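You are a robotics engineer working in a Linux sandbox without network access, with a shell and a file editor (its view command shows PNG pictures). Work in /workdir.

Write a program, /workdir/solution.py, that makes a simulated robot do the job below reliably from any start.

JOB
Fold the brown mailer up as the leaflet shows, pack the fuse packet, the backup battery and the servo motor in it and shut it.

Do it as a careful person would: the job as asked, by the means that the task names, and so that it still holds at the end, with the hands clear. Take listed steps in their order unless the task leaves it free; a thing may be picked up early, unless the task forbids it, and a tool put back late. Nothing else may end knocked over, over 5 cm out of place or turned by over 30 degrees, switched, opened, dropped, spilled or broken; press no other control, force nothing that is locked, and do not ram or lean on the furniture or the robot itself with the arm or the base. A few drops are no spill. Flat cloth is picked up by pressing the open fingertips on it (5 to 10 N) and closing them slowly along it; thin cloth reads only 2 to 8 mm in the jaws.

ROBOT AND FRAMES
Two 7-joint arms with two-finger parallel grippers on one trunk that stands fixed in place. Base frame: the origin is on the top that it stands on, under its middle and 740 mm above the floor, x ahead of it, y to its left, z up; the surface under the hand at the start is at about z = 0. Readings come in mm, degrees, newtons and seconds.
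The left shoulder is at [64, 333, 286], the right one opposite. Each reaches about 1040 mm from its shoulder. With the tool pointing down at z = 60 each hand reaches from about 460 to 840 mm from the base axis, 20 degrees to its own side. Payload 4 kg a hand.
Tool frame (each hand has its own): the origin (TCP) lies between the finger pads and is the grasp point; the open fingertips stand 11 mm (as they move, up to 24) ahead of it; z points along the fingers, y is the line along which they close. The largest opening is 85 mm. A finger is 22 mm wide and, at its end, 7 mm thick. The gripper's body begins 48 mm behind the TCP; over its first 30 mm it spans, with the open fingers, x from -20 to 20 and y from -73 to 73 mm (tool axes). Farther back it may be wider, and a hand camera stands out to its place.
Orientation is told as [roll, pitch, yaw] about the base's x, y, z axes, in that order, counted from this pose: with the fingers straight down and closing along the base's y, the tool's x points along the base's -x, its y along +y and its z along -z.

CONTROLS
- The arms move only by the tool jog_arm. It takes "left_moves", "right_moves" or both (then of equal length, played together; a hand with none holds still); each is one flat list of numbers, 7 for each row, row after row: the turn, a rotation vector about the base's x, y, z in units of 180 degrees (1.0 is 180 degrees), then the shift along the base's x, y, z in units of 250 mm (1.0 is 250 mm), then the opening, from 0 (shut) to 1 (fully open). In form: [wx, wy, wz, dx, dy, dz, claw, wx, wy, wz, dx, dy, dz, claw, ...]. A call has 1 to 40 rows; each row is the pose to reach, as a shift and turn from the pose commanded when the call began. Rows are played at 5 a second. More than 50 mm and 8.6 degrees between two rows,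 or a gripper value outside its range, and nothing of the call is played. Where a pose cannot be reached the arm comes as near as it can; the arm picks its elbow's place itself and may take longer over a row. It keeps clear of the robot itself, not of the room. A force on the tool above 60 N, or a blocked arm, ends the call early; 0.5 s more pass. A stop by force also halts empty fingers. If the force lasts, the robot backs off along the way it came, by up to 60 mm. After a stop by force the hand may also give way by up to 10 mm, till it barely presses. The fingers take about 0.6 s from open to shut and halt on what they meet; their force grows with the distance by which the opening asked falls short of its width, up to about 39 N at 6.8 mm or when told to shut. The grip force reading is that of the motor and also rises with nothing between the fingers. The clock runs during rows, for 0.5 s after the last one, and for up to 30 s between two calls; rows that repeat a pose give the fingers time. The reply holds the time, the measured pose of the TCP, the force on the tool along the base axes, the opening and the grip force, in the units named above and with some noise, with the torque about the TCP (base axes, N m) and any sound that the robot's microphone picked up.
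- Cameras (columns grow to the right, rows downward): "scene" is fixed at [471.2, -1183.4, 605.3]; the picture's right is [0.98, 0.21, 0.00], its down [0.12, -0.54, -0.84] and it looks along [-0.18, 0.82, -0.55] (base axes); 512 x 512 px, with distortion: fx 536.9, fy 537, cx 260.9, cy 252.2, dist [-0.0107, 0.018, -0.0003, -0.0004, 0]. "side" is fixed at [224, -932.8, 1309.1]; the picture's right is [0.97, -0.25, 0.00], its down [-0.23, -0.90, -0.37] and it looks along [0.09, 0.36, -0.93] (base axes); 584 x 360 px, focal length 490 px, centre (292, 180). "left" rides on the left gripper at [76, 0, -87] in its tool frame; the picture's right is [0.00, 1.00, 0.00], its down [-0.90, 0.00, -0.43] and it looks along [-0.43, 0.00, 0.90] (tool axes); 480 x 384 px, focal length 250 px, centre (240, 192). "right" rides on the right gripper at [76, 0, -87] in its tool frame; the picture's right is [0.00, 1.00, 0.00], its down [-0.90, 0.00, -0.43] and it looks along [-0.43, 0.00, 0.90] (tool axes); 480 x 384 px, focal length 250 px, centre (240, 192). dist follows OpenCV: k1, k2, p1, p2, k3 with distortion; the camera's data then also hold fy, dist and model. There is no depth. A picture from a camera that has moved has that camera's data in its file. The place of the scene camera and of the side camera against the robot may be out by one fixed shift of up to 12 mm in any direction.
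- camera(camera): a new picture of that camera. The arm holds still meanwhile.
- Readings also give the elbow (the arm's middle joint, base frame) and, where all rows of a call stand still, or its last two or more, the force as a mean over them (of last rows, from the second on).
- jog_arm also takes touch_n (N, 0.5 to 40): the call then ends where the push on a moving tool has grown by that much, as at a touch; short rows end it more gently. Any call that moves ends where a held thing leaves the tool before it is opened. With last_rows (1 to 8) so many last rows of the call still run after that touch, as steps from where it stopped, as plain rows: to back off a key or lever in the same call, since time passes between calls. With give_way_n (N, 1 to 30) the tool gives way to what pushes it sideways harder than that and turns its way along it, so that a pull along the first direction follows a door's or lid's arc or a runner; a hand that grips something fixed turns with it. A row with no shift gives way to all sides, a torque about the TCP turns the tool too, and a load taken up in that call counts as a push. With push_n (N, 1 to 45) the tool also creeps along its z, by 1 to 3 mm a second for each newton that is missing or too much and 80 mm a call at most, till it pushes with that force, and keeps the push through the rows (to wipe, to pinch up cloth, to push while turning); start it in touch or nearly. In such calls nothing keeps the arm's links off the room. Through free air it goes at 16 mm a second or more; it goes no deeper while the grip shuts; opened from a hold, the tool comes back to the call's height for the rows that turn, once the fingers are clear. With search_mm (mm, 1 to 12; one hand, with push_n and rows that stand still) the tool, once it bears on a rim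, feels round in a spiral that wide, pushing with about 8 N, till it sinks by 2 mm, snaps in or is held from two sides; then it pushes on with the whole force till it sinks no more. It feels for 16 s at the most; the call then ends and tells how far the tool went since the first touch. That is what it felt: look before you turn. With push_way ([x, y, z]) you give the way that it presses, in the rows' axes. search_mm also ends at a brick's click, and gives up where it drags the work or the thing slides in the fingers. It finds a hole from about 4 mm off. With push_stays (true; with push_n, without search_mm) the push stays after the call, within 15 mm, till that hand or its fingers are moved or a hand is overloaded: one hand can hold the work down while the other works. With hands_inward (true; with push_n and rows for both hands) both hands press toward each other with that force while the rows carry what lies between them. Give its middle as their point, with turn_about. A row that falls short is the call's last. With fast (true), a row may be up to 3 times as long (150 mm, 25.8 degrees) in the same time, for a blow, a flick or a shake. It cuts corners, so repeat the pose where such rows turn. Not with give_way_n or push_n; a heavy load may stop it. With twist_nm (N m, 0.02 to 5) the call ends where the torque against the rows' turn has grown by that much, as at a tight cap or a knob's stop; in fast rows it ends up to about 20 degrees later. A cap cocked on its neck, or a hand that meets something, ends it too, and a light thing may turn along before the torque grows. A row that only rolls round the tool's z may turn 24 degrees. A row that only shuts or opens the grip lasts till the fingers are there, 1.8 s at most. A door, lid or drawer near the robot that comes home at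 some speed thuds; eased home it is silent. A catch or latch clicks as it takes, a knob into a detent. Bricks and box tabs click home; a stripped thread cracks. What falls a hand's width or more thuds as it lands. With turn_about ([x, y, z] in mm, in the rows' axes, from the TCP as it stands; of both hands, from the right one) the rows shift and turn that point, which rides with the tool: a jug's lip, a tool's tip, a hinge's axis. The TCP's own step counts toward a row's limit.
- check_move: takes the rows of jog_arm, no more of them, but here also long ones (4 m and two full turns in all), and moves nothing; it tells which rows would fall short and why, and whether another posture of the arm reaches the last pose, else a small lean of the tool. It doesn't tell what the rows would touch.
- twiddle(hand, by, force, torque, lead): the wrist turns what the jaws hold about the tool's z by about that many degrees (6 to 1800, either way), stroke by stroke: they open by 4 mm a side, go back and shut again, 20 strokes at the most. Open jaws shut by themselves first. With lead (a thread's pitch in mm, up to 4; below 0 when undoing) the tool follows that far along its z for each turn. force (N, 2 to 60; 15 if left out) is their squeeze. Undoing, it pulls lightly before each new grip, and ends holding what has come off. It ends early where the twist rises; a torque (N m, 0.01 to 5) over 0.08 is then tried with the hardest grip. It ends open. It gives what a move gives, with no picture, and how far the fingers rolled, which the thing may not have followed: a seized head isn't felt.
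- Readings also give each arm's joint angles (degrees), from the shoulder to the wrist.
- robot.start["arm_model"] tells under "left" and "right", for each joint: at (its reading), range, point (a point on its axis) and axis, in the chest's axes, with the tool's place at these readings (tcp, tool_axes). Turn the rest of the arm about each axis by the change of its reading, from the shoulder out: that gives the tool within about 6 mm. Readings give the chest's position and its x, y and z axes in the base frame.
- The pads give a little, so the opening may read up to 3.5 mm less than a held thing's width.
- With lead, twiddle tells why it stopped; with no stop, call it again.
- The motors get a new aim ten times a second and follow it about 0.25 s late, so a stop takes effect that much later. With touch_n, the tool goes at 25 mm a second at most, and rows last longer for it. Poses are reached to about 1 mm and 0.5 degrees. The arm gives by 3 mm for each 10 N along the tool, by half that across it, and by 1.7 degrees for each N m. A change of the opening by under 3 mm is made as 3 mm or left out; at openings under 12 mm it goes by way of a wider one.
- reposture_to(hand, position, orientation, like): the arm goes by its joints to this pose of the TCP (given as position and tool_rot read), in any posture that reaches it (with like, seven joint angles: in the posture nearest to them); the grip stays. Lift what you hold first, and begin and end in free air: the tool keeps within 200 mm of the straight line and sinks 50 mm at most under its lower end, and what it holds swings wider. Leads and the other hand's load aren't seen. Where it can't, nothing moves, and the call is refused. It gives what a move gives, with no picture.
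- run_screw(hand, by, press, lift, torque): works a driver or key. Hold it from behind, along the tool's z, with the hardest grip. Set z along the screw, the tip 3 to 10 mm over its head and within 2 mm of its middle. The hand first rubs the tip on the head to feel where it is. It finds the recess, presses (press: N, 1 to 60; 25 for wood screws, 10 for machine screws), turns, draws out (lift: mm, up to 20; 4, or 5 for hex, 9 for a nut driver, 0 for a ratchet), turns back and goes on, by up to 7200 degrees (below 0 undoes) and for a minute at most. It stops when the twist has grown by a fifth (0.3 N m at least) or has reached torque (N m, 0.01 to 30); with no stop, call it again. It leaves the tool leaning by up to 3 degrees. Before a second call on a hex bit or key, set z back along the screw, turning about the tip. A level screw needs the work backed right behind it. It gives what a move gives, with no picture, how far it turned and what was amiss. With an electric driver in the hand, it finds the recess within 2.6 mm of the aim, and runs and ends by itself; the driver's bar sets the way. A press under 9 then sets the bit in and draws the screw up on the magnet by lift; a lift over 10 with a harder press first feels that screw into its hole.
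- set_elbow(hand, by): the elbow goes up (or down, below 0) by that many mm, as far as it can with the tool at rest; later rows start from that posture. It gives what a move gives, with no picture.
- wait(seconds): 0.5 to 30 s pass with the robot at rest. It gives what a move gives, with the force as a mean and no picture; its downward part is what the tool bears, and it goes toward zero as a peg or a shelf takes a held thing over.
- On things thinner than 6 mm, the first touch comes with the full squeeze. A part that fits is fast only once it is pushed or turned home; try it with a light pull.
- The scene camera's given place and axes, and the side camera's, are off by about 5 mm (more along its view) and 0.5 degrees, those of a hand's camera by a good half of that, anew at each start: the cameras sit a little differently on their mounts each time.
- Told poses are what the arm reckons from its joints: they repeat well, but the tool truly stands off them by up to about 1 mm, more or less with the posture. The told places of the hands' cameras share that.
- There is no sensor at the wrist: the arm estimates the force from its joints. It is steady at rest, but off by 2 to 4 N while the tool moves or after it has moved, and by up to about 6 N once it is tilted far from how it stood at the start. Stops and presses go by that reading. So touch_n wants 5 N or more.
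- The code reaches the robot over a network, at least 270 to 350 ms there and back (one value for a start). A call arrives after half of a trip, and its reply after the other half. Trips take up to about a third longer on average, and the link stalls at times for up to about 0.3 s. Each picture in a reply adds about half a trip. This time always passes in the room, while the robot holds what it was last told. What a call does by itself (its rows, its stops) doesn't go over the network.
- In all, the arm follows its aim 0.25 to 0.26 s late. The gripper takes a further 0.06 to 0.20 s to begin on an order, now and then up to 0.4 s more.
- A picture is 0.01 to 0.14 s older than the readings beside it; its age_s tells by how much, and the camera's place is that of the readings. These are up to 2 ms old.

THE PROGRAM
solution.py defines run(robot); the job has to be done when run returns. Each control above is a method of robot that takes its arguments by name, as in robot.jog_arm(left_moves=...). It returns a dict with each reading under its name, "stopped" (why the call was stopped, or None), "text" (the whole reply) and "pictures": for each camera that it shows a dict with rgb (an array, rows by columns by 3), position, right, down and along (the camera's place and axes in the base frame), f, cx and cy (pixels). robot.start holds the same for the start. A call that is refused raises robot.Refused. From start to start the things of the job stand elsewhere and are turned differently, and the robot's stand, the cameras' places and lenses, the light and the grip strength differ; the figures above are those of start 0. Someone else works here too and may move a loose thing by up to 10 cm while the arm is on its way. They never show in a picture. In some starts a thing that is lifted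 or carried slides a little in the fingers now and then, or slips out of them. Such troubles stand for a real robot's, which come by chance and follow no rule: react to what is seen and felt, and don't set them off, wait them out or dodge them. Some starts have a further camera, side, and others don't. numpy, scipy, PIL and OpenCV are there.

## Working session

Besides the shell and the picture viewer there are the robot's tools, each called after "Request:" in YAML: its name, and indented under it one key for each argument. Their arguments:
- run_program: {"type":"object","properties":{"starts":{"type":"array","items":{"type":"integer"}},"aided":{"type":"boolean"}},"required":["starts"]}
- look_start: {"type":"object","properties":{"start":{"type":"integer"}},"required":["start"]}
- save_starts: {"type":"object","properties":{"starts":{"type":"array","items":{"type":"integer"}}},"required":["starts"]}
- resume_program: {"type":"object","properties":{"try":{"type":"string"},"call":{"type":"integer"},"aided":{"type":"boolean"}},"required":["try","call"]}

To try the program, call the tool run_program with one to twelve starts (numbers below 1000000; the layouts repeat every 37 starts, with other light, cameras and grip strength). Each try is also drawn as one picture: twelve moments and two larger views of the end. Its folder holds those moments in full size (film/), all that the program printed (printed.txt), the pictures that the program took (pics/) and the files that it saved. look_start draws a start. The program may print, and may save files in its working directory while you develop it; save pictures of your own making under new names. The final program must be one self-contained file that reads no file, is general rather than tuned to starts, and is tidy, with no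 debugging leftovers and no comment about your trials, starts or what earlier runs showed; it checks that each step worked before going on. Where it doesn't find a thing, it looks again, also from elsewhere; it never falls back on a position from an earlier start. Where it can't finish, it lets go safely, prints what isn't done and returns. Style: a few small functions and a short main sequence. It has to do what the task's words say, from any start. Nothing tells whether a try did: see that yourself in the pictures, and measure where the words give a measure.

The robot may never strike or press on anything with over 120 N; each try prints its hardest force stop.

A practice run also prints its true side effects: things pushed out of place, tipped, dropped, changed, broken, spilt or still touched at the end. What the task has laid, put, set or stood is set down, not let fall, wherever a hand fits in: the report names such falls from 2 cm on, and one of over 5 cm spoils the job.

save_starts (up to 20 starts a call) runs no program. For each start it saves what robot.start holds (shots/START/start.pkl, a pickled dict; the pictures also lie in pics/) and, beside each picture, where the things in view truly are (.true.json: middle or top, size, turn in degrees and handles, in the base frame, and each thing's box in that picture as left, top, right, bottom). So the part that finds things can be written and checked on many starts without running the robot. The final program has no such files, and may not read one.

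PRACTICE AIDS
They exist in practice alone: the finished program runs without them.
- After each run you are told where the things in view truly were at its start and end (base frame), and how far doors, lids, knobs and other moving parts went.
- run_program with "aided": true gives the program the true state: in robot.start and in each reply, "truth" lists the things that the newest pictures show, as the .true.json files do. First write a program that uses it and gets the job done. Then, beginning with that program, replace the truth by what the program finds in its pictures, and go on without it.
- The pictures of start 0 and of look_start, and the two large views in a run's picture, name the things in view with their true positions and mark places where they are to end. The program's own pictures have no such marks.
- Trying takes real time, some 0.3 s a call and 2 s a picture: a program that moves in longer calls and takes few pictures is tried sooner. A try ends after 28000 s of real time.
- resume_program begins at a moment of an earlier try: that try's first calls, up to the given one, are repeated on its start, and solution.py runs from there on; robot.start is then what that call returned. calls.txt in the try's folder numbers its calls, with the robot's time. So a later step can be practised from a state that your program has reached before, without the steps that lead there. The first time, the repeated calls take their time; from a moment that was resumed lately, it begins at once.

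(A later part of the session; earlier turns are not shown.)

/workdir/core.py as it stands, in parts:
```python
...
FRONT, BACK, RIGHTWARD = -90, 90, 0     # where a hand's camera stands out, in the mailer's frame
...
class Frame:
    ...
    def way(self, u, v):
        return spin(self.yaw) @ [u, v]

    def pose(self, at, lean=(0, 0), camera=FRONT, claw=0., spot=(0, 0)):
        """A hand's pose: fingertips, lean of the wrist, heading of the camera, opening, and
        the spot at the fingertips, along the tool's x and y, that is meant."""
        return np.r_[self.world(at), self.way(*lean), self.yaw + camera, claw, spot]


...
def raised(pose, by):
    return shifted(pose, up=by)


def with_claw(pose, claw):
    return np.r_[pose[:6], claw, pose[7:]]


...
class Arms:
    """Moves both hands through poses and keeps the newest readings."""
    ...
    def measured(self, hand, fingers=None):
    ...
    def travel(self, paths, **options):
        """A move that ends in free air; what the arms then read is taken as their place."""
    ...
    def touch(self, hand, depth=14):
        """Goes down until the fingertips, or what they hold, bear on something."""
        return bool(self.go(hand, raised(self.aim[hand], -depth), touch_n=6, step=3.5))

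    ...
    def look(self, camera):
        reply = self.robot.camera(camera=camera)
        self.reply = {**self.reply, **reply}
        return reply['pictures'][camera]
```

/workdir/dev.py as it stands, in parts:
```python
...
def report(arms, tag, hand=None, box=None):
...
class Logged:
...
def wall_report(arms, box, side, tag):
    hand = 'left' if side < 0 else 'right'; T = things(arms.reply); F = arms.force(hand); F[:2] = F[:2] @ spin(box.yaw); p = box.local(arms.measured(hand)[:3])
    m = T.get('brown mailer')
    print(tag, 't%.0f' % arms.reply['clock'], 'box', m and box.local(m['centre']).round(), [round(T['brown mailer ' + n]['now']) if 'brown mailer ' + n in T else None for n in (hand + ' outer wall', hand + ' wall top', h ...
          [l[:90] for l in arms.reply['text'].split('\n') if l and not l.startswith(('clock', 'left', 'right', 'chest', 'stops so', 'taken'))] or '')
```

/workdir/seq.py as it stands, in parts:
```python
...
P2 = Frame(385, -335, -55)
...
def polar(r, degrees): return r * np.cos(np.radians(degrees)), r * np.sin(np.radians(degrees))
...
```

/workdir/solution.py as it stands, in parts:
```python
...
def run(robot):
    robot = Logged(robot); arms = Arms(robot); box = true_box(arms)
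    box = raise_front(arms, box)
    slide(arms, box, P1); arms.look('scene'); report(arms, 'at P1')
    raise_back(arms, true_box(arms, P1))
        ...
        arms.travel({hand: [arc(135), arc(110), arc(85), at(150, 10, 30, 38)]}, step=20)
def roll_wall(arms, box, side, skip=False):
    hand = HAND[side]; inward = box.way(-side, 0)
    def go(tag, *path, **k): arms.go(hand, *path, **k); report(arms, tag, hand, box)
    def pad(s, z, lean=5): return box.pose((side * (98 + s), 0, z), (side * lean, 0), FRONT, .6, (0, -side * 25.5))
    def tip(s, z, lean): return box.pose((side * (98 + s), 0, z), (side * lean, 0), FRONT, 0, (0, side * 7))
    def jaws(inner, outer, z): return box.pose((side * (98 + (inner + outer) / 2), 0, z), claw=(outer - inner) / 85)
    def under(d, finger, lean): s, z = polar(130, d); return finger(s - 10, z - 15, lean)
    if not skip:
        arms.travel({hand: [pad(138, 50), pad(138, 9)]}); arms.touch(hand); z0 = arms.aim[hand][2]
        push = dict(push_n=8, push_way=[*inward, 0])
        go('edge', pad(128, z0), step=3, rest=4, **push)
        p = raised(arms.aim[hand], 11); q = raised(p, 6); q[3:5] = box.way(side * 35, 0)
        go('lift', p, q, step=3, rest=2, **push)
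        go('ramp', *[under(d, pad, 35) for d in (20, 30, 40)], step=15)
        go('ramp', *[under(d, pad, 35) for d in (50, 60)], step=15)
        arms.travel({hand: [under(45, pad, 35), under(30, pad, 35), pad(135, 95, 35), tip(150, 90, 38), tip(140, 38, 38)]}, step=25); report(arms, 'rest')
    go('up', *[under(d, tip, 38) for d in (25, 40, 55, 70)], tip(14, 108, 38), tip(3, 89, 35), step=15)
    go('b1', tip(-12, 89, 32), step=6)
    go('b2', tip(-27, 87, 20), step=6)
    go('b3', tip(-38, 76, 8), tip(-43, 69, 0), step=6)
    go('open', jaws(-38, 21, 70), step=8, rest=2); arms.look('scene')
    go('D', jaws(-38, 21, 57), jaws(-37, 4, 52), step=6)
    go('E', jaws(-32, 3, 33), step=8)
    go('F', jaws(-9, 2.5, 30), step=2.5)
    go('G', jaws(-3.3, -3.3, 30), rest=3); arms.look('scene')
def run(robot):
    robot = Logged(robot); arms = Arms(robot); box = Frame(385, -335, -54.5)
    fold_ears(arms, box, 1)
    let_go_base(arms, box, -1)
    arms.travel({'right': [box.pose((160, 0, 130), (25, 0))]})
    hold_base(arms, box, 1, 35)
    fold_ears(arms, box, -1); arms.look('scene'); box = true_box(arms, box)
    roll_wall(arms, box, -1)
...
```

Request:
resume_program:
  try: "runs/037_start33"
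  call: 103
  aided: true

```text
start 33: the program ran to its end; ended at 286 s after 6 calls; force stops 0; side effects: spares mailer right front ear is still touched; spares mailer right dust is still touched; spares mailer right back ear is still touched; picture: runs/038_start33/film.png
truly, at the start (base frame, mm): brown mailer middle [318.0, -444.0, 2.0], turned -69.0 degrees; fuse packet middle [503.0, -657.0, 9.0], turned -113.0 degrees; brown mailer inside top [322.0, -442.0, 3.0], turned -69.0 degrees; backup battery middle [641.0, -555.0, 9.0], turned -105.0 degrees; servo motor middle [449.0, -722.0, 9.0], turned 118.0 degrees; leaflet middle [607.0, -165.0, 133.0], turned -42.0 degrees; brown mailer right back ear middle [443.0, -526.0, 2.0], turned to 0.0 degrees (shut 90.0, open 0.0); brown mailer right lid wing middle [523.0, -485.0, 2.0], turned to 0.0 degrees (shut 90.0, open 0.0); brown mailer right outer wall middle [364.0, -565.0, 2.0], turned to -0.0 degrees (shut 90.0, open 0.0); brown mailer back wall middle [402.0, -412.0, 2.0], turned to -0.0 degrees (shut 90.0, open 0.0); brown mailer right wall top middle [376.0, -598.0, 2.0], turned to 0.0 degrees (shut 90.0, open 0.0); brown mailer lid middle [484.0, -382.0, 2.0], turned to -0.0 degrees (shut 90.0, open 0.0); brown mailer right inner wall middle [388.0, -630.0, 2.0], turned to 0.0 degrees (shut 90.0, open 0.0); brown mailer right front ear middle [278.0, -587.0, 2.0], turned to -0.0 degrees (shut 90.0, open 0.0); brown mailer tuck flap middle [562.0, -352.0, 2.0], turned to -0.0 degrees (shut 90.0, open 0.0); brown mailer front wall middle [235.0, -475.0, 2.0], turned to 0.0 degrees (shut 90.0, open 0.0)
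truly, at the end (base frame, mm): brown mailer middle [385.0, -331.0, 2.0], turned -55.0 degrees; fuse packet middle [503.0, -657.0, 9.0], turned -113.0 degrees; brown mailer inside top [388.0, -328.0, 4.0], turned -55.0 degrees; backup battery middle [641.0, -555.0, 9.0], turned -105.0 degrees; servo motor middle [449.0, -722.0, 9.0], turned 118.0 degrees; brown mailer left wall top middle [330.0, -253.0, 67.0], turned to 81.3 degrees (shut 90.0, open 0.0); brown mailer right back ear middle [471.0, -397.0, 31.0], turned to 69.6 degrees (shut 90.0, open 0.0); brown mailer right front ear middle [417.0, -435.0, 31.0], turned to 68.3 degrees (shut 90.0, open 0.0); brown mailer right outer wall middle [459.0, -437.0, 2.0], turned to 0.9 degrees (shut 90.0, open 0.0); brown mailer left inner wall middle [332.0, -256.0, 36.0], turned to 97.9 degrees (shut 90.0, open 0.0); brown mailer left outer wall middle [328.0, -250.0, 35.0], turned to 89.6 degrees (shut 90.0, open 0.0); brown mailer left lid wing middle [375.0, -204.0, 122.0], turned to 0.1 degrees (shut 90.0, open 0.0); brown mailer left front ear middle [305.0, -271.0, 33.0], turned to 89.5 degrees (shut 90.0, open 0.0); brown mailer right wall top middle [479.0, -466.0, 2.0], turned to 0.4 degrees (shut 90.0, open 0.0); brown mailer right lid wing middle [503.0, -384.0, 120.0], turned to -4.6 degrees (shut 90.0, open 0.0); brown mailer right inner wall middle [499.0, -494.0, 2.0], turned to -0.0 degrees (shut 90.0, open 0.0)
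truly, parts that move: brown mailer right back ear turns from 90 (shut) to 0 (open) degrees: 0 at the start, 0 to 71.3 on the way, 69.6 at the end; brown mailer right lid wing turns from 90 (shut) to 0 (open) degrees: 0 at the start, -4.7 to 0 on the way, -4.6 at the end; brown mailer right outer wall turns from 90 (shut) to 0 (open) degrees: -0 at the start, -0 to 0.9 on the way, 0.9 at the end; brown mailer back wall turns from 90 (shut) to 0 (open) degrees: -0 at the start, -0 to 91 on the way, 91 at the end; brown mailer right wall top turns from 90 (shut) to 0 (open) degrees: 0 at the start, 0 to 0.4 on the way, 0.4 at the end; brown mailer lid turns from 90 (shut) to 0 (open) degrees: -0 at the start, -0 to -0 on the way, -0 at the end; brown mailer right inner wall turns from 90 (shut) to 0 (open) degrees: 0 at the start, 0 to 0 on the way, -0 at the end; brown mailer right front ear turns from 90 (shut) to 0 (open) degrees: -0 at the start, -0 to 70.1 on the way, 68.3 at the end
c t272 box [-0.  1.  3.] [90, 77, 103, 90, None, None, None] s,z -3 80 F [0. 1. 0.] 0.0 
p t275 box [-0.  1.  2.] [90, 81, 98, 90, None, None, None] s,z -3 67 F [-1.  1.  3.] 0.0 ['heard: click, click']
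p t276 box [-0.  1.  2.] [90, 81, 98, 90, None, None, None] s,z -3 66 F [-3.  2.  7.] 0.0 
p t278 box [-0.  1.  2.] [90, 81, 98, 90, None, None, None] s,z -3 66 F [-6.  2. 13.] 0.0 
clock: 278.1
left_position: [328.4, -255.3, 89.9]
left_tool_rot: [0.2, 0.2, 35.7]
left_ft_force: [-1.4, 5.8, 13.0]
left_mean force: [-1.38, 5.99, 12.92]
left_wrist_torque: [0.03, 0.13, 0.24]
left_finger_gap: 0.0
left_gripper_force: 29.3
left_joint angles: [55.8, 59.4, -24.6, 54.0, 22.1, 70.6, 67.7]
left_elbow: [268.0, 35.1, 501.9]
right_position: [446.7, -418.5, 55.9]
right_tool_rot: [-1.8, 0.9, 125.1]
right_ft_force: [0.0, -3.3, 21.9]
right_mean force: [-0.05, -3.29, 21.83]
right_still pressing with: 22
right_wrist_torque: [0.14, -0.27, 0.27]
right_finger_gap: 51.9
right_gripper_force: 10.5
right_joint angles: [0.5, 34.0, 19.7, 117.5, -23.6, 30.4, -18.5]
right_elbow: [296.9, -334.0, 632.9]
left joints allow a turn about the tool's z of: [120.0, -270.0]
chest position: [0.1, 0.2, 285.8]
chest axes: [[1.0, 0.0, 0.0005], [0.0, 1.0, -0.0004], [-0.0005, 0.0004, 1.0]]
['stopped', 'text', 'clock', 'chest position', 'chest axes', 'truth', 'pictures']
up t280 box [-0.  1.  2.] [90, 81, 98, 90, None, None, None] s,z -3 80 F [ 1.  1. -1.] 0.0 
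w t286 box [-0.  1.  2.] [90, 81, 98, 90, None, None, None] s,z -3 80 F [ 0.  1. -1.] 0.0
```

```bash
cd /workdir && for r in 029 030 032 033 034 035; do echo "== $r"; python3 - <<EOF
s=open('runs/${r}_start33/solution.py').read()
t=s[s.rfind('def run(robot)'):]
print('\n'.join(l for l in t.split('\n') if not l.strip().startswith('def ')))
EOF
cut -c1-170 runs/${r}_start33/printed.txt; done
```

```text
== 029
    robot = Logged(robot); arms = Arms(robot); box = Frame(386, -334, -55)
    arms.aim['left'] = arms.measured('left', [0, 0, -7])
    roll_wall(arms, box, -1, True)

up t213 [386, -335, 2] -55.0 back=74 front=75 LBE=82 LFE=82 LIW=67 LOW=18 LWT=10 RBE=82 RFE=82 | l [-162    0   38] F[-4  3 -2]
r60 t215 [386, -335, 2] -55.0 back=74 front=75 LBE=82 LFE=82 LIW=67 LOW=44 LWT=11 RBE=82 RFE=82 | l [-136    0   67] F[-5  2  0]
r90 t217 [386, -335, 2] -55.0 back=74 front=75 LBE=84 LFE=84 LIW=65 LOW=73 LWT=11 RBE=82 RFE=82 | l [-99   0  80] F[-3  1  2]
r120 t219 [386, -335, 2] -55.0 back=74 front=75 LBE=90 LFE=90 LIW=72 LOW=90 LWT=11 RBE=82 RFE=82 | l [-51   0  77] F[-4  2  0]
open t221 [386, -335, 2] -55.0 back=74 front=75 LBE=87 LFE=87 LIW=79 LOW=82 LWT=12 RBE=82 RFE=82 | l [-89   0  78] F[0 1 0]
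D t224 [386, -335, 2] -55.0 back=74 front=75 LBE=88 LFE=88 LIW=103 LOW=86 LWT=14 RBE=82 RFE=82 | l [-82   0  56] F[-1  0  1]
E t225 [386, -335, 2] -55.0 back=74 front=75 LBE=90 LFE=90 LIW=120 LOW=90 LWT=16 RBE=82 RFE=82 | l [-82   0  40] F[-1  0  8]
F t227 [386, -334, 2] -55.0 back=74 front=75 LBE=89 LFE=89 LIW=118 LOW=90 LWT=24 RBE=82 RFE=82 | l [-85   0  38] F[14 -1  3] gap 29.1
G t229 [386, -334, 2] -55.0 back=75 front=76 LBE=89 LFE=89 LIW=116 LOW=90 LWT=29 RBE=82 RFE=82 | l [-86   0  38] F[12  0  4] gap 27.6
== 030
    robot = Logged(robot); arms = Arms(robot); box = Frame(386, -334, -55)
    arms.aim['left'] = arms.measured('left', [0, 0, -7])
    hold_ears(arms, box)
    roll_wall(arms, box, -1, True)

     resync right [ 0.1 -1.4 -9.9 -0.5 -0.3  0.   0.   0.   0. ]
ears held t220 [385, -335, 2] -55.0 back=90 front=92 LIW=42 LWT=5 RBE=79 RFE=78 | r [101   0  43] F[ 2 -1 10]
up t225 [385, -336, 5] -55.0 tilt 2 LBE=82 LFE=83 LIW=72 LOW=11 LWT=12 RBE=78 RFE=77 RLW=-2 ROW=3 | l [-163    0   37] F[-5  2 -2]
r60 t226 [385, -336, 3] -54.0 tilt 1 LBE=86 LFE=84 LIW=72 LOW=42 LWT=12 RBE=78 RFE=78 RLW=-2 ROW=2 | l [-137    0   66] F[-4  3  1]
r90 t228 [385, -336, 2] -54.0 LBE=88 LFE=88 LIW=63 LOW=75 LWT=10 RBE=78 RFE=78 RLW=-2 | l [-98   0  79] F[-3  1  1]
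r120 t230 [385, -336, 2] -54.0 LBE=90 LFE=90 LIW=73 LOW=90 LWT=12 lid=-7 RBE=78 RFE=78 | l [-51   0  77] F[-2  2  3]
open t232 [385, -336, 2] -54.0 LBE=89 LFE=89 LIW=78 LOW=84 LWT=12 RBE=78 RFE=77 RLW=-2 | l [-88   0  78] F[0 2 1]
D t235 [385, -336, 2] -54.0 LBE=89 LFE=89 LIW=103 LOW=87 LWT=14 RBE=78 RFE=77 RLW=-2 | l [-81   0  56] F[-1  2  2]
E t236 [385, -336, 2] -54.0 LBE=89 LFE=89 LIW=129 LOW=88 LWT=14 RBE=78 RFE=77 RLW=-2 | l [-84   0  35] F[0 2 2]
F t238 [385, -333, 2] -55.0 LBE=90 LFE=90 LIW=133 LOW=90 LWT=31 RBE=77 RFE=76 RLW=-2 | l [-92   2  33] F[ 7  1 -1] gap 16.5
G t240 [385, -333, 2] -55.0 LBE=90 LFE=90 LIW=126 LOW=90 LWT=50 RBE=76 RFE=75 RLW=-2 | l [-95   2  33] F[1 2 1] gap 10.5
== 032
    robot = Logged(robot); arms = Arms(robot); box = Frame(386, -334, -55); side = -1; hand = 'left'
    arms.aim['left'] = arms.measured('left', [0, 0, -7])
        arms.go(hand, *path, **k); T = things(arms.reply); F = arms.force(hand); F[:2] = F[:2] @ spin(box.yaw); p = box.local(arms.measured(hand)[:3])
        print(tag, 'box', box.local(T['brown mailer']['centre'])[:2].round(), [round(T['brown mailer ' + n]['now']) if 'brown mailer ' + n in T else None for n in ('left outer wall', 'left wall top', 'left inner wall', 'left front ear', 'front wall', 'back wall')], 's,z', round(-p[0] - 98), round(p[2]), 'F', F.round(), arms.gap(hand), [l for l in arms.reply['text'].split('\n') if 'sound' in l or 'click' in l])
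    go('r60', tip(100, 16, 40), swing(12), *[swing(d) for d in range(20, 61, 10)], step=12)
    go('r90', swing(70), swing(80), swing(90), step=15)
    go('a', tip(-14, 75, 0), step=5)
    go('b', tip(-21, 70, 0), step=4)
    go('c', tip(-27, 64, 0), step=4)
    go('d', tip(-32, 58, 0), step=4)
    go('e', tip(-36, 52, 0), step=4)
    go('f', tip(-45, 68, 0), step=6)
    go('open', jaws(-38, 21, 72), step=8, rest=2)
    go('D', jaws(-38, 21, 57), jaws(-37, 4, 52), step=6)
    go('E', jaws(-32, 3, 33), step=8)
    go('F', jaws(-9, 2.5, 30), step=2.5)
    go('G', jaws(-3.3, -3.3, 30), rest=3)
    go('o', jaws(-18, 12, 30), rest=3)

r60 box [ 1. -1.] [47, 11, 65, 82, 75, 74] s,z 38 66 F [-3.  1. -2.] 0.0 []
r90 box [ 1. -1.] [76, 11, 66, 85, 75, 74] s,z 1 77 F [-4.  3.  2.] 0.0 []
a box [ 1. -1.] [87, 11, 64, 89, 75, 74] s,z -14 76 F [-3.  1.  2.] 0.0 []
b box [ 1. -1.] [91, 13, 72, 94, 75, 74] s,z -21 73 F [-4.  2.  3.] 0.0 []
c box [ 1. -1.] [96, 18, 76, 112, 75, 74] s,z -27 70 F [-6.  2.  7.] 0.0 []
d box [ 1. -1.] [96, 21, 88, 116, 73, 72] s,z -33 65 F [-3.  1.  8.] 0.0 []
e box [ 1. -1.] [97, 21, 89, 116, 74, 71] s,z -38 62 F [-4.  1. 12.] 0.0 []
f box [ 1. -1.] [92, 15, 79, 97, 73, 71] s,z -45 69 F [-3.  1. -1.] 0.0 []
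open box [ 1. -1.] [45, 14, 84, 83, 73, 71] s,z -8 73 F [-0. -0.  1.] 59.1 []
D box [ 1. -1.] [56, 17, 100, 116, 75, 73] s,z -17 66 F [-6.  2. 19.] 42.0 []
E box [ 1. -1.] [66, 18, 97, 138, 80, 78] s,z -19 53 F [ 3.  2. 20.] 40.8 []
F box [ 1. -1.] [46, 16, 101, 87, 76, 73] s,z -5 34 F [ 0. -0.  5.] 35.7 []
G box [ 1. -1.] [45, 16, 101, 86, 76, 73] s,z -4 33 F [-0.  0.  5.] 35.7 []
o box [ 1. -1.] [43, 16, 101, 82, 76, 73] s,z -4 32 F [-2. -1.  6.] 35.1 []
== 033
    arms = Arms(robot); box = Frame(385, -333, -55); side = -1; hand = 'left'
    arms.aim['left'] = arms.measured('left', [0, 0, 0])
    arms.wait(5); wall_report(arms, box, side, 'dwell')
    go('down', jaws(-3.3, -3.3, 25), step=2, rest=3)
    go('down', jaws(-3.3, -3.3, 17), step=2, rest=3)
    go('down', jaws(-3.3, -3.3, 10), step=2, rest=3)
    go('o', jaws(-10, 3.5, 12), rest=4)
    go('o', jaws(-18, 12, 14), rest=4)

dwell t246 box [ 1. -1.  2.] [90, 58, 121, 90, None, None, None] s,z -4 32 F [-1.  3.  0.] 9.3 
down t248 box [ 1. -1.  2.] [90, 59, 121, 90, None, None, None] s,z -4 32 F [-4.  5.  9.] 9.3 
down t251 box [ 1. -1.  2.] [90, 59, 120, 90, None, None, None] s,z -4 32 F [-10.   6.  21.] 9.3 
down t253 box [ 1. -1.  2.] [90, 60, 119, 90, None, None, None] s,z -4 31 F [-14.   7.  32.] 9.3 
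o t255 box [ 1. -1.  3.] [90, 58, 120, 90, None, None, None] s,z -3 11 F [0. 0. 1.] 13.2 
o t257 box [ 1. -1.  3.] [90, 51, 119, 90, None, None, None] s,z -3 13 F [1. 1. 0.] 30.3 
== 034
    arms = Arms(robot); box = Frame(385, -336, -54); side = -1; hand = 'left'
    arms.aim['left'] = arms.measured('left', [0, 0, -7])
    go('a', tip(-15, 76, 0), step=5)
    go('b', tip(-16, 70, 0), step=4)
    go('c', tip(-20, 65, 0), step=3)
    go('d', tip(-25, 60, 0), step=3)
    go('e', tip(-29, 55, 0), step=3, rest=10)
    go('f', tip(-16, 68, 0), step=4)
    go('g', tip(-30, 68, 0), tip(-42, 66, 0), step=5)
    go('open', jaws(-35, 21, 70), step=8, rest=2)
    go('D', jaws(-35, 21, 57), jaws(-35, 4, 52), step=6)
    go('E', jaws(-30, 3, 33), step=8)
    go('F', jaws(-9, 2.5, 30), step=2.5)
    go('G', jaws(-3.3, -3.3, 30), rest=3)
    go('o', jaws(-25, 12, 30), rest=3)

a t230 box [0. 0. 2.] [88, 10, 64, 89, None, None, None] s,z -15 76 F [-2.  4.  4.] 0.0 
b t231 box [0. 0. 2.] [89, 13, 77, 89, None, None, None] s,z -18 72 F [-1.  3.  6.] 0.0 
c t233 box [0. 0. 2.] [90, 19, 82, 90, None, None, None] s,z -21 70 F [-3.  4. 10.] 0.0 
d t234 box [0. 0. 2.] [90, 23, 101, 90, None, None, None] s,z -26 64 F [-1.  2.  7.] 0.0 
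e t238 box [0. 0. 2.] [84, 19, 111, 89, None, None, None] s,z -29 56 F [1. 2. 6.] 0.0 
f t240 box [0. 0. 2.] [71, 15, 98, 88, None, None, None] s,z -16 67 F [0. 2. 0.] 0.0 
g t242 box [0. 0. 2.] [86, 14, 92, 89, None, None, None] s,z -42 65 F [-3.  1.  1.] 0.0 
open t244 box [0. 0. 2.] [39, 13, 94, 84, None, None, None] s,z -7 69 F [-0.  2.  0.] 56.4 
D t246 box [3. 0. 2.] [33, 17, 120, 103, None, None, None] s,z -15 51 F [-3.  2.  2.] 39.6 
E t248 box [3. 0. 2.] [26, 16, 142, 91, None, None, None] s,z -13 32 F [-1.  2.  3.] 32.7 
F t250 box [3. 0. 2.] [22, 15, 145, 88, None, None, None] s,z -3 29 F [1. 0. 1.] 11.1 
G t252 box [3. 0. 2.] [22, 15, 145, 87, None, None, None] s,z -4 29 F [3. 1. 0.] 3.3 
o t254 box [3. 0. 2.] [18, 14, 145, 84, None, None, None] s,z -6 29 F [-1. -0.  2.] 36.9 
== 035
    arms = Arms(robot); box = Frame(385, -336, -54); side = -1; hand = 'left'
    arms.aim['left'] = arms.measured('left', [0, 0, -7])
    go('a', tip(2, 74, 5), tip(-10, 74, 0), step=4)
    go('b', tip(-11, 67, 0), step=4)
    go('c', tip(-15, 62, 0), step=3)
    go('d', tip(-20, 58, 0), step=3)
    go('e', tip(-24, 54, 0), step=3, rest=25)
    go('f', tip(-13, 68, 0), tip(0, 76, 10), tip(30, 70, 25), tip(70, 55, 35), hook(95, 30, 35, 30), step=12)
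    go('g', hook(68, 44, 35, 30), hook(45, 53, 35, 30), hook(25, 55, 35, 30), hook(4, 52, 35, 30), step=10)
    go('D', hook(3, 50, 0, 42), step=6, turn=4)
    go('E', jaws(-30, 3, 33), step=8)
    go('F', jaws(-9, 2.5, 30), step=2.5)
    go('G', jaws(-3.3, -3.3, 30), rest=3)
    go('o', jaws(-25, 12, 30), rest=3)

a t230 box [0. 0. 2.] [83, 12, 73, 89, None, None, None] s,z -10 75 F [-2.  3.  4.] 0.0 
b t232 box [0. 0. 2.] [85, 14, 83, 89, None, None, None] s,z -13 72 F [-2.  3.  9.] 0.0 
c t233 box [0. 0. 2.] [88, 17, 93, 89, None, None, None] s,z -17 69 F [-2.  4. 12.] 0.0 
d t235 box [0. 0. 2.] [85, 17, 115, 89, None, None, None] s,z -22 61 F [0. 2. 8.] 0.0 
e t241 box [0. 0. 2.] [85, 15, 117, 89, None, None, None] s,z -26 57 F [-0.  3.  7.] 0.0 
f t245 box [0. 0. 2.] [36, 6, 68, 84, None, None, None] s,z 95 29 F [-2.  3. -0.] 29.7 
g t249 box [0. 0. 2.] [90, 10, 91, 90, None, None, None] s,z 4 51 F [-3.  1. -0.] 30.0 
D t252 box [0. 0. 2.] [89, 11, 112, 89, None, None, None] s,z 4 50 F [-2.  1.  1.] 39.6 
E t254 box [1. 1. 2.] [89, 13, 133, 90, None, None, None] s,z -13 32 F [0. 1. 3.] 31.2 
F t257 box [1. 1. 2.] [90, 40, 129, 90, None, None, None] s,z -6 30 F [5. 2. 2.] 14.7 
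G t258 box [-1.  1.  2.] [90, 55, 124, 90, None, None, None] s,z -3 29 F [1. 4. 1.] 9.3 
o t260 box [-1.  1.  2.] [88, 39, 114, 89, None, None, None] s,z -6 29 F [-1.  1.  1.] 37.2 
```

```bash
cd /workdir && for r in 026 027 028; do echo "== $r"; python3 - <<EOF
s=open('runs/${r}_start33/solution.py').read()
t=s[s.rfind('def run(robot)'):]
print(t)
EOF
cut -c1-200 runs/${r}_start33/printed.txt | head -30; done; sed -n '36,52p' runs/027_start33/calls.txt; python3 - <<EOF
s=open('runs/028_start33/solution.py').read()
print(s[s.find('def roll_wall'):s.rfind('def run(robot)')])
EOF
cat fake.py tf2.py
```

```text
== 026
def run(robot):
    robot = Logged(robot); arms = Arms(robot); box = true_box(arms, P1)
    arms.travel({'left': [P2.pose((-250, 0, 130), (-25, 0))]})
    slide(arms, box, P2); arms.look('scene'); box = true_box(arms, P2); report(arms, 'at P2')
    arms.travel({'right': [box.pose((190, -30, 130), (30, 0))]})
    hold_base(arms, box, -1)
    fold_ears(arms, box, 1); arms.look('scene'); report(arms, 'right ears')
    let_go_base(arms, box, -1)
    arms.travel({'right': [box.pose((160, 0, 130), (25, 0))]})
    hold_base(arms, box, 1)
    fold_ears(arms, box, -1); arms.look('scene'); report(arms, 'left ears')

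   #2 jog_arm ['stopped in row 10 (right hand): the force on the tool passed its limit at 69 N (the readings are from after the stop); the commanded pose is now the measured one']
Traceback (most recent call last):
  File "solution.py", line 309, in run
    slide(arms, box, P2); arms.look('scene'); box = true_box(arms, P2); report(arms, 'at P2')
    ~~~~~^^^^^^^^^^^^^^^
  File "solution.py", line 253, in slide
    arms.travel({'right': [grip(box, 95, .6), grip(box, 38, .6)]})
    ~~~~~~~~~~~^^^^^^^^^^^^^^^^^^^^^^^^^^^^^^^^^^^^^^^^^^^^^^^^^^^
  File "solution.py", line 164, in travel
    raise Unfinished('a hand met something on its way')
<run_path>.Unfinished: a hand met something on its way
== 027
def run(robot):
    robot = Logged(robot); arms = Arms(robot); box = true_box(arms, P1)
    arms.travel({'left': [P2.pose((-250, 0, 130), (-25, 0))], 'right': [box.pose((75, -57.5, 270), camera=RIGHTWARD)]})
    slide(arms, box, P2); arms.look('scene'); box = true_box(arms, P2); report(arms, 'at P2')
    arms.travel({'right': [box.pose((190, -30, 130), (30, 0))]})
    hold_base(arms, box, -1)
    fold_ears(arms, box, 1); arms.look('scene'); report(arms, 'right ears')
    let_go_base(arms, box, -1)
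    arms.travel({'right': [box.pose((160, 0, 130), (25, 0))]})
    hold_base(arms, box, 1)
    fold_ears(arms, box, -1); arms.look('scene'); report(arms, 'left ears')

pinched t120 [264, -451, 2] -71.0 back=77 front=90 lid=9 | r [ 75 -58  37] F[ 1  0 -1] gap 2.7
slid t123 [385, -335, 2] -55.0 tilt 1 back=76 front=90 lid=9 | r [ 74 -57  39] F[ 1 -1  1] gap 3.3
at P2 t126 [385, -335, 2] -54.0 back=76 front=83 lid=9
pinned t137 [385, -335, 2] -54.0 back=76 front=83 lid=9 | l [-25   0   3] F[-6  3 26]
e90 t142 [385, -335, 2] -54.0 back=76 front=84 lid=9 RFE=91 | r [102 -20  14] F[ 3 -1 -2]
emax t146 [385, -336, 2] -54.0 back=76 front=76 lid=9 RFE=152 | r [ 63 -32  14] F[2 0 0]
efree t148 [385, -336, 2] -54.0 back=76 front=76 RFE=84 | r [149  -9  30] F[ 0 -2 -1]
e90 t153 [385, -337, 2] -55.0 back=88 front=76 RBE=91 RFE=84 RLW=76 | r [102  21  14] F[5 2 0]
emax t157 [385, -337, 2] -55.0 back=77 front=76 lid=8 RBE=158 RFE=84 RLW=63 | r [63 33 14] F[ 1 -3 -2]
efree t159 [385, -337, 2] -55.0 back=76 front=76 RBE=88 RFE=84 RLW=51 | r [150  10  30] F[ 1 -1 -1]
right ears t159 [385, -337, 2] -55.0 back=76 front=76 RBE=88 RFE=84 RLW=51
     resync left [-0.6  0.1  5.4  1.  -1.   0.1  0.   0.   0. ]
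pinned t172 [384, -336, 2] -55.0 back=76 front=76 lid=8 RBE=88 RFE=84 RLW=51 | r [24  0  3] F[-8 -4 27]
e90 t176 [386, -337, 2] -55.0 back=75 front=85 LFE=86 lid=8 RBE=88 RFE=84 | l [-103  -20   15] F[-4  0  0]
emax t180 [386, -337, 2] -55.0 back=75 front=74 LFE=151 lid=8 RBE=88 RFE=84 | l [-64 -32  14] F[-2  5  0]
efree t182 [386, -337, 2] -55.0 back=75 front=74 LFE=84 lid=8 RBE=88 RFE=84 | l [-151  -10   30] F[-1  2  0]
     resync left [ 0.3  2.   0.2 -0.1  0.1  0.   0.   0.   0. ]
e90 t187 [387, -338, 2] -56.0 back=75 front=74 LBE=86 LFE=84 LLW=72 RBE=87 RFE=84 | l [-101   20   15] F[-4  3  1]
emax t191 [387, -338, 2] -56.0 back=70 front=74 LBE=144 LFE=84 LLW=40 RBE=87 RFE=84 | l [-63  32  15] F[-1  1 -1]
     resync left [-0.1 -1.9  0.5 -0.2  0.  -0.2  0.   0.   0. ]
efree t194 [387, -338, 2] -56.0 back=70 front=74 LBE=80 LFE=84 LLW=40 RBE=87 RFE=84 | l [-149    9   30] F[-1  2 -1]
left ears t194 [387, -338, 2] -56.0 back=70 front=74 LBE=80 LFE=84 LLW=40 RBE=87 RFE=84
== 028
def run(robot):
    robot = Logged(robot); arms = Arms(robot); box = Frame(385, -335, -54.5)
    fold_ears(arms, box, 1)
    let_go_base(arms, box, -1)
    arms.travel({'right': [box.pose((160, 0, 130), (25, 0))]})
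    hold_base(arms, box, 1, 35)
    fold_ears(arms, box, -1); arms.look('scene'); box = true_box(arms, box)
    roll_wall(arms, box, -1)

e90 t142 [385, -335, 2] -54.0 back=76 front=84 lid=9 RFE=90 | r [102 -22  14] F[2 1 1]
emax t147 [385, -336, 2] -54.0 back=76 front=81 lid=9 RFE=151 | r [ 67 -31   9] F[2 0 0]
e90 t154 [385, -336, 2] -54.0 back=79 front=80 RBE=90 RFE=84 | r [102  20  15] F[ 3 -2  0]
emax t158 [386, -336, 2] -54.0 back=75 front=80 RBE=148 RFE=84 | r [67 30 10] F[ 2 -3  0]
     resync left [ -4.    4.6 -21.8   1.   -1.    0.1   0.    0.    0. ]
pinned t172 [383, -333, 2] -55.0 back=75 front=79 lid=9 RBE=82 RFE=82 | r [36  0  3] F[-8 -6 26]
e90 t177 [383, -333, 2] -55.0 back=75 front=77 LFE=93 RBE=82 RFE=82 | l [-102  -21   16] F[-3  3  0]
emax t181 [383, -333, 2] -55.0 back=75 front=75 LFE=149 RBE=82 RFE=82 | l [-66 -30  11] F[-2  2 -1]
     resync left [ 1.7 -0.   0.7  0.1 -0.1 -0.   0.   0.   0. ]
e90 t188 [383, -333, 2] -54.0 back=78 front=75 LBE=90 LFE=83 RBE=82 RFE=82 | l [-103   19   15] F[-4  2  0]
emax t192 [384, -333, 2] -54.0 back=74 front=75 LBE=147 LFE=83 RBE=82 RFE=82 | l [-67  29  10] F[-1 -1 -1]
     resync left [-1.3 -1.   0.1 -0.2 -0.1 -0.1  0.   0.   0. ]
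edge t202 [385, -334, 2] -55.0 back=74 front=75 LBE=82 LFE=83 RBE=82 RFE=82 | l [-227    0    1] F[-8 -1  2]
lift t204 [385, -334, 2] -55.0 back=74 front=75 LBE=82 LFE=82 LIW=7 LOW=3 LWT=8 RBE=82 RFE=82 | l [-224    0   24] F[-5  1 -1]
curl t206 [386, -334, 2] -55.0 back=74 front=75 LBE=82 LFE=82 LIW=87 LOW=2 LWT=14 RBE=82 RFE=82 | l [-155    1   55] F[-1  1  0]
     resync left [ 3.  -3.3  1.6 -0.3  0.6  0.2  0.   0.   0. ]
rest t210 [386, -334, 2] -55.0 back=74 front=75 LIW=42 LWT=5 lid=9 RBE=82 RFE=82
up t212 [386, -335, 2] -55.0 back=74 front=75 LBE=82 LFE=82 LIW=72 LOW=12 LWT=11 RBE=82 RFE=82 | l [-161    0   55] F[-3  1 -1]
r90 t215 [386, -335, 2] -55.0 back=74 front=75 LBE=82 LFE=82 LIW=44 LWT=3 RBE=82 RFE=82 | l [-98   1  83] F[-1  3  0]
r120 t217 [386, -335, 2] -55.0 back=74 front=75 LBE=82 LFE=82 lid=9 RBE=82 RFE=82 | l [-49   0  72] F[-2  1 -1]
open t220 [386, -335, 2] -55.0 back=74 front=75 LBE=82 LFE=82 LIW=44 LWT=3 RBE=82 RFE=82 | l [-87   0  72] F[ 0  0 -1]
D t222 [386, -335, 2] -55.0 back=74 front=75 LBE=82 LFE=82 LIW=44 LWT=3 RBE=82 RFE=82 | l [-81   0  52] F[-2  0  1]
E t224 [386, -335, 2] -55.0 back=74 front=75 LBE=82 LFE=82 LIW=44 LWT=3 RBE=82 RFE=82 | l [-83   0  32] F[0 0 1]
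F t226 [386, -335, 2] -55.0 back=74 front=75 LBE=82 LFE=83 LIW=44 LWT=3 RBE=82 RFE=82 | l [-95   0  30] F[-1  0  0] gap 11.1
G t228 [386, -335, 2] -55.0 back=74 front=75 LBE=82 LFE=87 LIW=44 LWT=3 RBE=82 RFE=82 | l [-95   0  30] F[-1  0  0] gap 3.3
36 106.0 s jog_arm
37 108.8 s jog_arm
38 110.9 s jog_arm
39 111.2 s camera
40 114.7 s jog_arm
41 117.8 s jog_arm
42 120.1 s jog_arm
43 122.9 s jog_arm
44 124.5 s jog_arm
45 125.8 s jog_arm
46 126.2 s camera
47 130.3 s jog_arm
48 133.0 s jog_arm
49 134.9 s jog_arm
50 137.1 s jog_arm
51 139.3 s jog_arm
52 141.6 s jog_arm
def roll_wall(arms, box, side):
    hand = HAND[side]; inward = box.way(-side, 0)
    def go(tag, *path, **k): arms.go(hand, *path, **k); report(arms, tag, hand, box)
    def pad(s, z, lean=5): return box.pose((side * (98 + s), 0, z), (side * lean, 0), FRONT, .6, (0, -side * 25.5))
    def tip(s, z, lean): return box.pose((side * (98 + s), 0, z), (side * lean, 0), FRONT, 0, (0, side * 7))
    def jaws(inner, outer, z): return box.pose((side * (98 + (inner + outer) / 2), 0, z), claw=(outer - inner) / 85)
    arms.travel({hand: [pad(138, 50), pad(138, 9)]}); arms.touch(hand); z0 = arms.aim[hand][2]
    push = dict(push_n=9, push_way=[*inward, 0])
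    go('edge', pad(128, z0), step=3, rest=4, **push)
    go('lift', raised(arms.aim[hand], 24), step=3, **push)
    go('curl', *[pad(66 + s, z0 + z - np.interp(d, [25, 90], [0, 10])) for d in range(35, 96, 10) for s, z in [polar(63, d)]], step=20)
    arms.travel({hand: [pad(95, 45), pad(130, 40), pad(140, 75), tip(150, 70, 20), tip(140, 18, 30)]}, step=25); report(arms, 'rest')
    go('up', tip(105, 28, 30), tip(80, 45, 30), tip(62, 55, 30), step=15)
    go('r90', *[tip(*polar(82, d), np.interp(d, [50, 110], [30, 0])) for d in range(50, 91, 10)], step=15)
    go('r120', tip(-18, 80, 5), tip(-36, 76, 0), tip(-50, 72, 0), step=15)
    go('open', jaws(-43, 19, 72), step=8, rest=2); arms.look('scene')
    go('D', jaws(-43, 19, 57), jaws(-40, 4, 52), step=6)
    go('E', jaws(-34, 3, 32), step=8)
    go('F', jaws(-9, 2.5, 30), step=2.5)
    go('G', jaws(-3.3, -3.3, 30), rest=3); arms.look('scene')

"""kinematic stand-in for the robot: reach, joint limits, clearances"""
import pickle, numpy as np
from scipy.spatial.transform import Rotation as Rot
R0=np.diag([-1.,1,-1])
def rv(w): 
    t=np.linalg.norm(w)
    if t<1e-12: return np.eye(3)
    k=w/t; K=np.array([[0,-k[2],k[1]],[k[2],0,-k[0]],[-k[1],k[0],0]]); return np.eye(3)+np.sin(t)*K+(1-np.cos(t))*K@K
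class Arm:
    def __init__(s,m):
        s.at=np.radians(m['at']); s.q=s.at.copy(); s.lim=np.radians(m['range']); s.P=np.array(m['point'])+[0,0,285.6]; s.A=np.array(m['axis'])
        s.tcp=np.array(m['tcp'])+[0,0,285.6]; s.T=Rot.from_matrix(np.array(m['tool_axes']).T).as_matrix()
    def fk(s,q):
        R=np.eye(3); t=np.zeros(3); P=[];A=[]
        for i in range(7):
            P.append(R@s.P[i]+t); A.append(R@s.A[i]); Ri=rv(s.A[i]*(q[i]-s.at[i])); t=R@(s.P[i]-Ri@s.P[i])+t; R=R@Ri
        return R@s.tcp+t,R@s.T,np.array(P),np.array(A)
    def ik(s,p,R,n=12):
        q=s.q.copy()
        for it in range(n):
            x,T,P,A=s.fk(q); e=np.r_[p-x,200*Rot.from_matrix(R@T.T).as_rotvec()]
            J=np.vstack([np.cross(A,x-P).T,200*A.T]); Ji=J.T@np.linalg.inv(J@J.T+25*np.eye(6))
            z=np.zeros(7); z[2]=-.1*q[2] if it<3 else 0
            q=np.clip(q+np.clip(Ji@e+z-Ji@(J@z),-.3,.3),s.lim[:,0],s.lim[:,1])
            if it>3 and np.abs(e).max()<.05: break
        s.q=q; x,T,P,A=s.fk(q); return np.linalg.norm(p-x),np.degrees(Rot.from_matrix(R@T.T).magnitude())
    def balls(s,claw):
        x,T,P,A=s.fk(s.q); g=claw*42.5; B=[]
        for sg in(1,-1): B+=[(0,sg*(g+3),12,11),(0,sg*(g+5),-8,12),(0,sg*(g*.75+14),-32,20),(0,sg*(g*.55+30),-65,22)]
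        B+=[(0,0,-70,25),(0,0,-110,40),(-42,0,-95,16),(-42,0,-118,16),(78,0,-100,20),(55,0,-120,12),(58,0,-152,25),(58,30,-152,22),(58,-30,-152,22),(0,0,-160,40),(0,0,-210,42),(0,0,-260,45)]
        B=np.array(B,float); out=[np.c_[x+B[:,:3]@T.T,B[:,3]]]
        for a,b,r in((P[5],P[3],48),(P[3],P[1],52),(P[1],P[1]*[1,1,0],50)):
            out.append(np.c_[np.linspace(a,b,8),np.full(8,r)])
        return np.vstack(out)
class Fake:
    class Refused(Exception): pass
    def __init__(s,start,verbose=True):
        s.start=pickle.load(open(f'shots/{start}/start.pkl','rb')); s.arm={h:Arm(s.start['arm_model'][h]) for h in('left','right')}
        s.cmd={h:s.arm[h].fk(s.arm[h].q)[:2]+(1.,) for h in s.arm}; s.t=0; s.verbose=verbose; s.log=[]; s.n=0
    def reply(s,stopped=None):
        r={'clock':s.t,'stopped':stopped,'text':'','pictures':{}}
        for h,a in s.arm.items():
            x,T,P,_=a.fk(a.q); r[h+'_position']=list(x); r[h+'_tool_rot']=list(Rot.from_matrix(T@R0).as_euler('xyz',degrees=True))
            r[h+'_ft_force']=[0,0,0]; r[h+'_finger_gap']=85*s.cmd[h][2]; r[h+'_joint angles']=list(np.degrees(a.q)); r[h+'_gripper_force']=0
        return r
    def wait(s,seconds): s.t+=seconds+.4; return s.reply()
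    def camera(s,camera): s.t+=.5; r=s.reply(); r['pictures']={camera:None}; return r
    def jog_arm(s,left_moves=None,right_moves=None,touch_n=None,**k):
        mv={h:np.reshape(m,(-1,7)) for h,m in(('left',left_moves),('right',right_moves)) if m is not None}; c0=dict(s.cmd); s.n+=1
        N=len(next(iter(mv.values()))); assert N<=40; worst={h:(0,0) for h in mv}; gap=(1e9,); stopped=None; Q={h:[] for h in mv}; low=1e9; base=1e9
        for i in range(N):
            for h,m in mv.items():
                p=c0[h][0]+m[i,3:6]*250; R=rv(m[i,:3]*np.pi)@c0[h][1]; d=np.linalg.norm(p-s.cmd[h][0])
                assert d<=50.01 and np.degrees(Rot.from_matrix(R@s.cmd[h][1].T).magnitude())<=8.61
                if touch_n:
                    s.t+=max(0,d/25-.2)
                    if (p+R[:,2]*(24-13*m[i,6]**2))[2]<1: stopped='touch'
                s.cmd[h]=(p,R,m[i,6]); worst[h]=np.maximum(worst[h],s.arm[h].ik(p,R)); Q[h].append(np.degrees(s.arm[h].q))
            L,Rr=(s.arm[h].balls(s.cmd[h][2]) for h in('left','right'))
            D=np.linalg.norm(L[:,None,:3]-Rr[None,:,:3],axis=2)-L[:,None,3]-Rr[None,:,3]
            if D.min()<gap[0]: gap=(round(D.min()),)+tuple(int(v) for v in np.unravel_index(D.argmin(),D.shape))
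            for X in(L,Rr): low=min(low,(X[:20,2]-X[:20,3])[[2,3,6,7,10,11,12,13,14,15,16]].min())
            base=min(base,(np.linalg.norm(Rr[:20,None,:3]-Rr[None,-12:,:3],axis=2)-Rr[:20,None,3]-Rr[None,-12:,3]).min())
            s.t+=.2
            if stopped: break
        s.t+=.9
        msg=''
        for h in mv:
            q=np.array(Q[h]); bad='  <<<<< SHORT %s'%np.round(worst[h]) if max(worst[h])>1 else ''
            msg+=f' {h[0]}: J4 {q[:,3].min():.0f}..{q[:,3].max():.0f} J5 {q[:,4].min():.0f}..{q[:,4].max():.0f} J6 {q[:,5].min():.0f}..{q[:,5].max():.0f} J7 {q[:,6].min():.0f}..{q[:,6].max():.0f}{bad}'
        warn='SHORT' in msg or gap[0]<25 or low<0 or base<25
        s.log.append(warn)
        if s.verbose or warn: print(f'[{s.n} t={s.t:.0f}]{msg} gap {gap} low {low:.0f} self {base:.0f}')
        return s.reply(stopped)
"""offline check of a resumed program: tf2.py"""
import sys, fake, tab, numpy as np, solution as S
f=fake.Fake(33, len(sys.argv)>1)
S.report=lambda *a,**k: print('--',a[1]) if len(sys.argv)>1 else None
a=S.Arms(f); v=f.verbose; f.verbose=False
a.travel(eval(open('tf2.init').read(),vars(S))); f.verbose=v
f.start=dict(f.reply()); S.run(f); print('t',f.t)
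```

```bash
cd /workdir
cat > seq2.py <<'EOF'
HAND = {1: 'right', -1: 'left'}
def front_grip(box, side, z=38, claw=0.):
    return box.pose((side * (65 + (z - 38) * .4 * (side < 0)), -57.5, z), (-22 * (side < 0), 0), RIGHTWARD, claw)
def hold_front(arms, box, side):
    hand = HAND[side]
    arms.travel({hand: [front_grip(box, side, 130, .5), front_grip(box, side, 38, .5)]})
    arms.go(hand, front_grip(box, side)); report(arms, 'holds', hand, box)
def let_go_front(arms, box, side):
    hand = HAND[side]
    arms.travel({hand: [front_grip(box, side, 38, .5), front_grip(box, side, 130, .5), box.pose((side * 190, -20, 140), (side * 25, 0))]})
def fold_ears(arms, box, side, most=155):
    hand = HAND[side]
    for wall in (-1, 1):
        def at(u, v, z, out=35, inward=0): return box.pose((side * u, wall * v, z), (side * out, -wall * inward))
        def arc(d):
            c, s = polar(1, d); off = 1.5 + 11 * abs(c) + 6 * abs(s); r = np.interp(d, [30, 90], [43, 38])
            return at(95 + r * c + off * s, 59 - r * s + off * c, np.interp(d, [110, 145], [15, 10]),
                      np.interp(d, [45, 90], [45, 38]) if wall > 0 else 35, np.interp(d, [80, 150], [0, 20]))
        arms.travel({hand: [at(175, 0, 30, 37), at(175, 95, 25, 37), at(140, 90, 15, 45)] if wall > 0 else [at(140, 90, 100), at(138, 90, 15)]})
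        arms.go(hand, *[arc(d) for d in (*range(0, 91, 15), *range(100, most, 10), most)], step=20, rest=10); report(arms, 'emax', hand, box)
        arms.travel({hand: [arc(135), arc(110), arc(85), at(150, 10, 30, 38)]}, step=20)
def roll_wall(arms, box, side, first=0):
    hand = HAND[side]; inward = box.way(-side, 0)
    def go(tag, *path, **k): arms.go(hand, *path, **k); wall_report(arms, box, side, tag)
    def at(s, z, lean=0, gap=0, y=0, camera=FRONT): return box.pose((side * (98 + s), 0, z), (side * lean, 0), camera, gap / 85, (0, side * y))
    def pad(s, z, lean=5, gap=51): return at(s, z, lean, gap, -gap / 2)
    def tip(s, z, lean): return at(s, z, lean, 0, 7)
    def flat(s, z, lean=0): return at(s, z, lean, camera=FRONT + side * 65)
    def jaws(inner, outer, z): return at((inner + outer) / 2, z, 0, outer - inner)
    if first < 1:
        arms.travel({hand: [pad(138, 50), pad(138, 9)]}); arms.touch(hand); z0 = arms.aim[hand][2]
        push = dict(push_n=9, push_way=[*inward, 0])
        go('edge', pad(128, z0), step=3, rest=4, **push)
        go('lift', raised(arms.aim[hand], 24), step=3, **push)
        go('curl', *[pad(66 + s, z0 + z - np.interp(d, [25, 90], [0, 10])) for d in range(35, 96, 10) for s, z in [polar(63, d)]], step=20)
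        arms.travel({hand: [pad(95, 45), pad(130, 40), pad(140, 75), tip(150, 70, 20), tip(140, 18, 30)]}, step=25); wall_report(arms, box, side, 'rest')
    if first < 2:
        go('swing', tip(100, 16, 40), *[tip(*polar(np.interp(d, [20, 60], [73, 77]), d), np.interp(d, [50, 90], [40, 10])) for d in (12, *range(20, 91, 10))], step=13)
        go('rot', flat(13, 78), flat(-3, 76), step=5)
        go('c', flat(-5, 67), flat(-10, 62), step=3)
        go('e', flat(-15, 58), flat(-19, 54), step=3, rest=20)
        arms.travel({hand: [flat(-10, 75), flat(15, 100), at(75, 100, 20), pad(110, 60, 35, 30), pad(100, 30, 35, 30)]}, step=20); wall_report(arms, box, side, 'rest')
    go('hook', pad(68, 44, 35, 30), pad(45, 53, 35, 30), pad(25, 55, 35, 30), pad(4, 52, 35, 30), step=10)
    go('E', pad(3, 50, 0, 42), jaws(-30, 3, 33), step=8, turn=4)
    go('F', jaws(-27, 2.5, 12), jaws(-16, 2, 12), step=4)
    go('G', jaws(-3.3, -3.3, 12), rest=3)
    go('o', jaws(-15, 8, 12), jaws(-15, 8, 80), at(-3.5, 80), step=25, rest=2)
    go('p', at(-3.5, 61), step=3, rest=2)
    go('up', at(-3.5, 110))
def run(robot):
    robot = Logged(robot); arms = Arms(robot); box = P2
    arms.aim['right'] = arms.measured('right', [0, 0, 0])
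    fold_ears(arms, box, -1)
    hold_front(arms, box, -1)
    arms.travel({'right': [with_claw(arms.aim['right'], .5)]}); let_go_front(arms, box, 1)
    fold_ears(arms, box, 1); arms.look('scene')
    roll_wall(arms, box, 1); arms.look('scene')
EOF
cat core.py dev.py seq.py seq2.py > solution.py
echo "{'right':[P2.pose((75,-57.5,38),camera=RIGHTWARD)],'left':[P2.pose((-250,0,130),(-25,0))]}" > tf2.init
sed -i "s/^S.report=/S.wall_report=lambda *a,**k: print('--',a[3]) if len(sys.argv)>1 else None\nS.report=/" tf2.py; python3 tf2.py
```

```text
t 110.50000000000078
```

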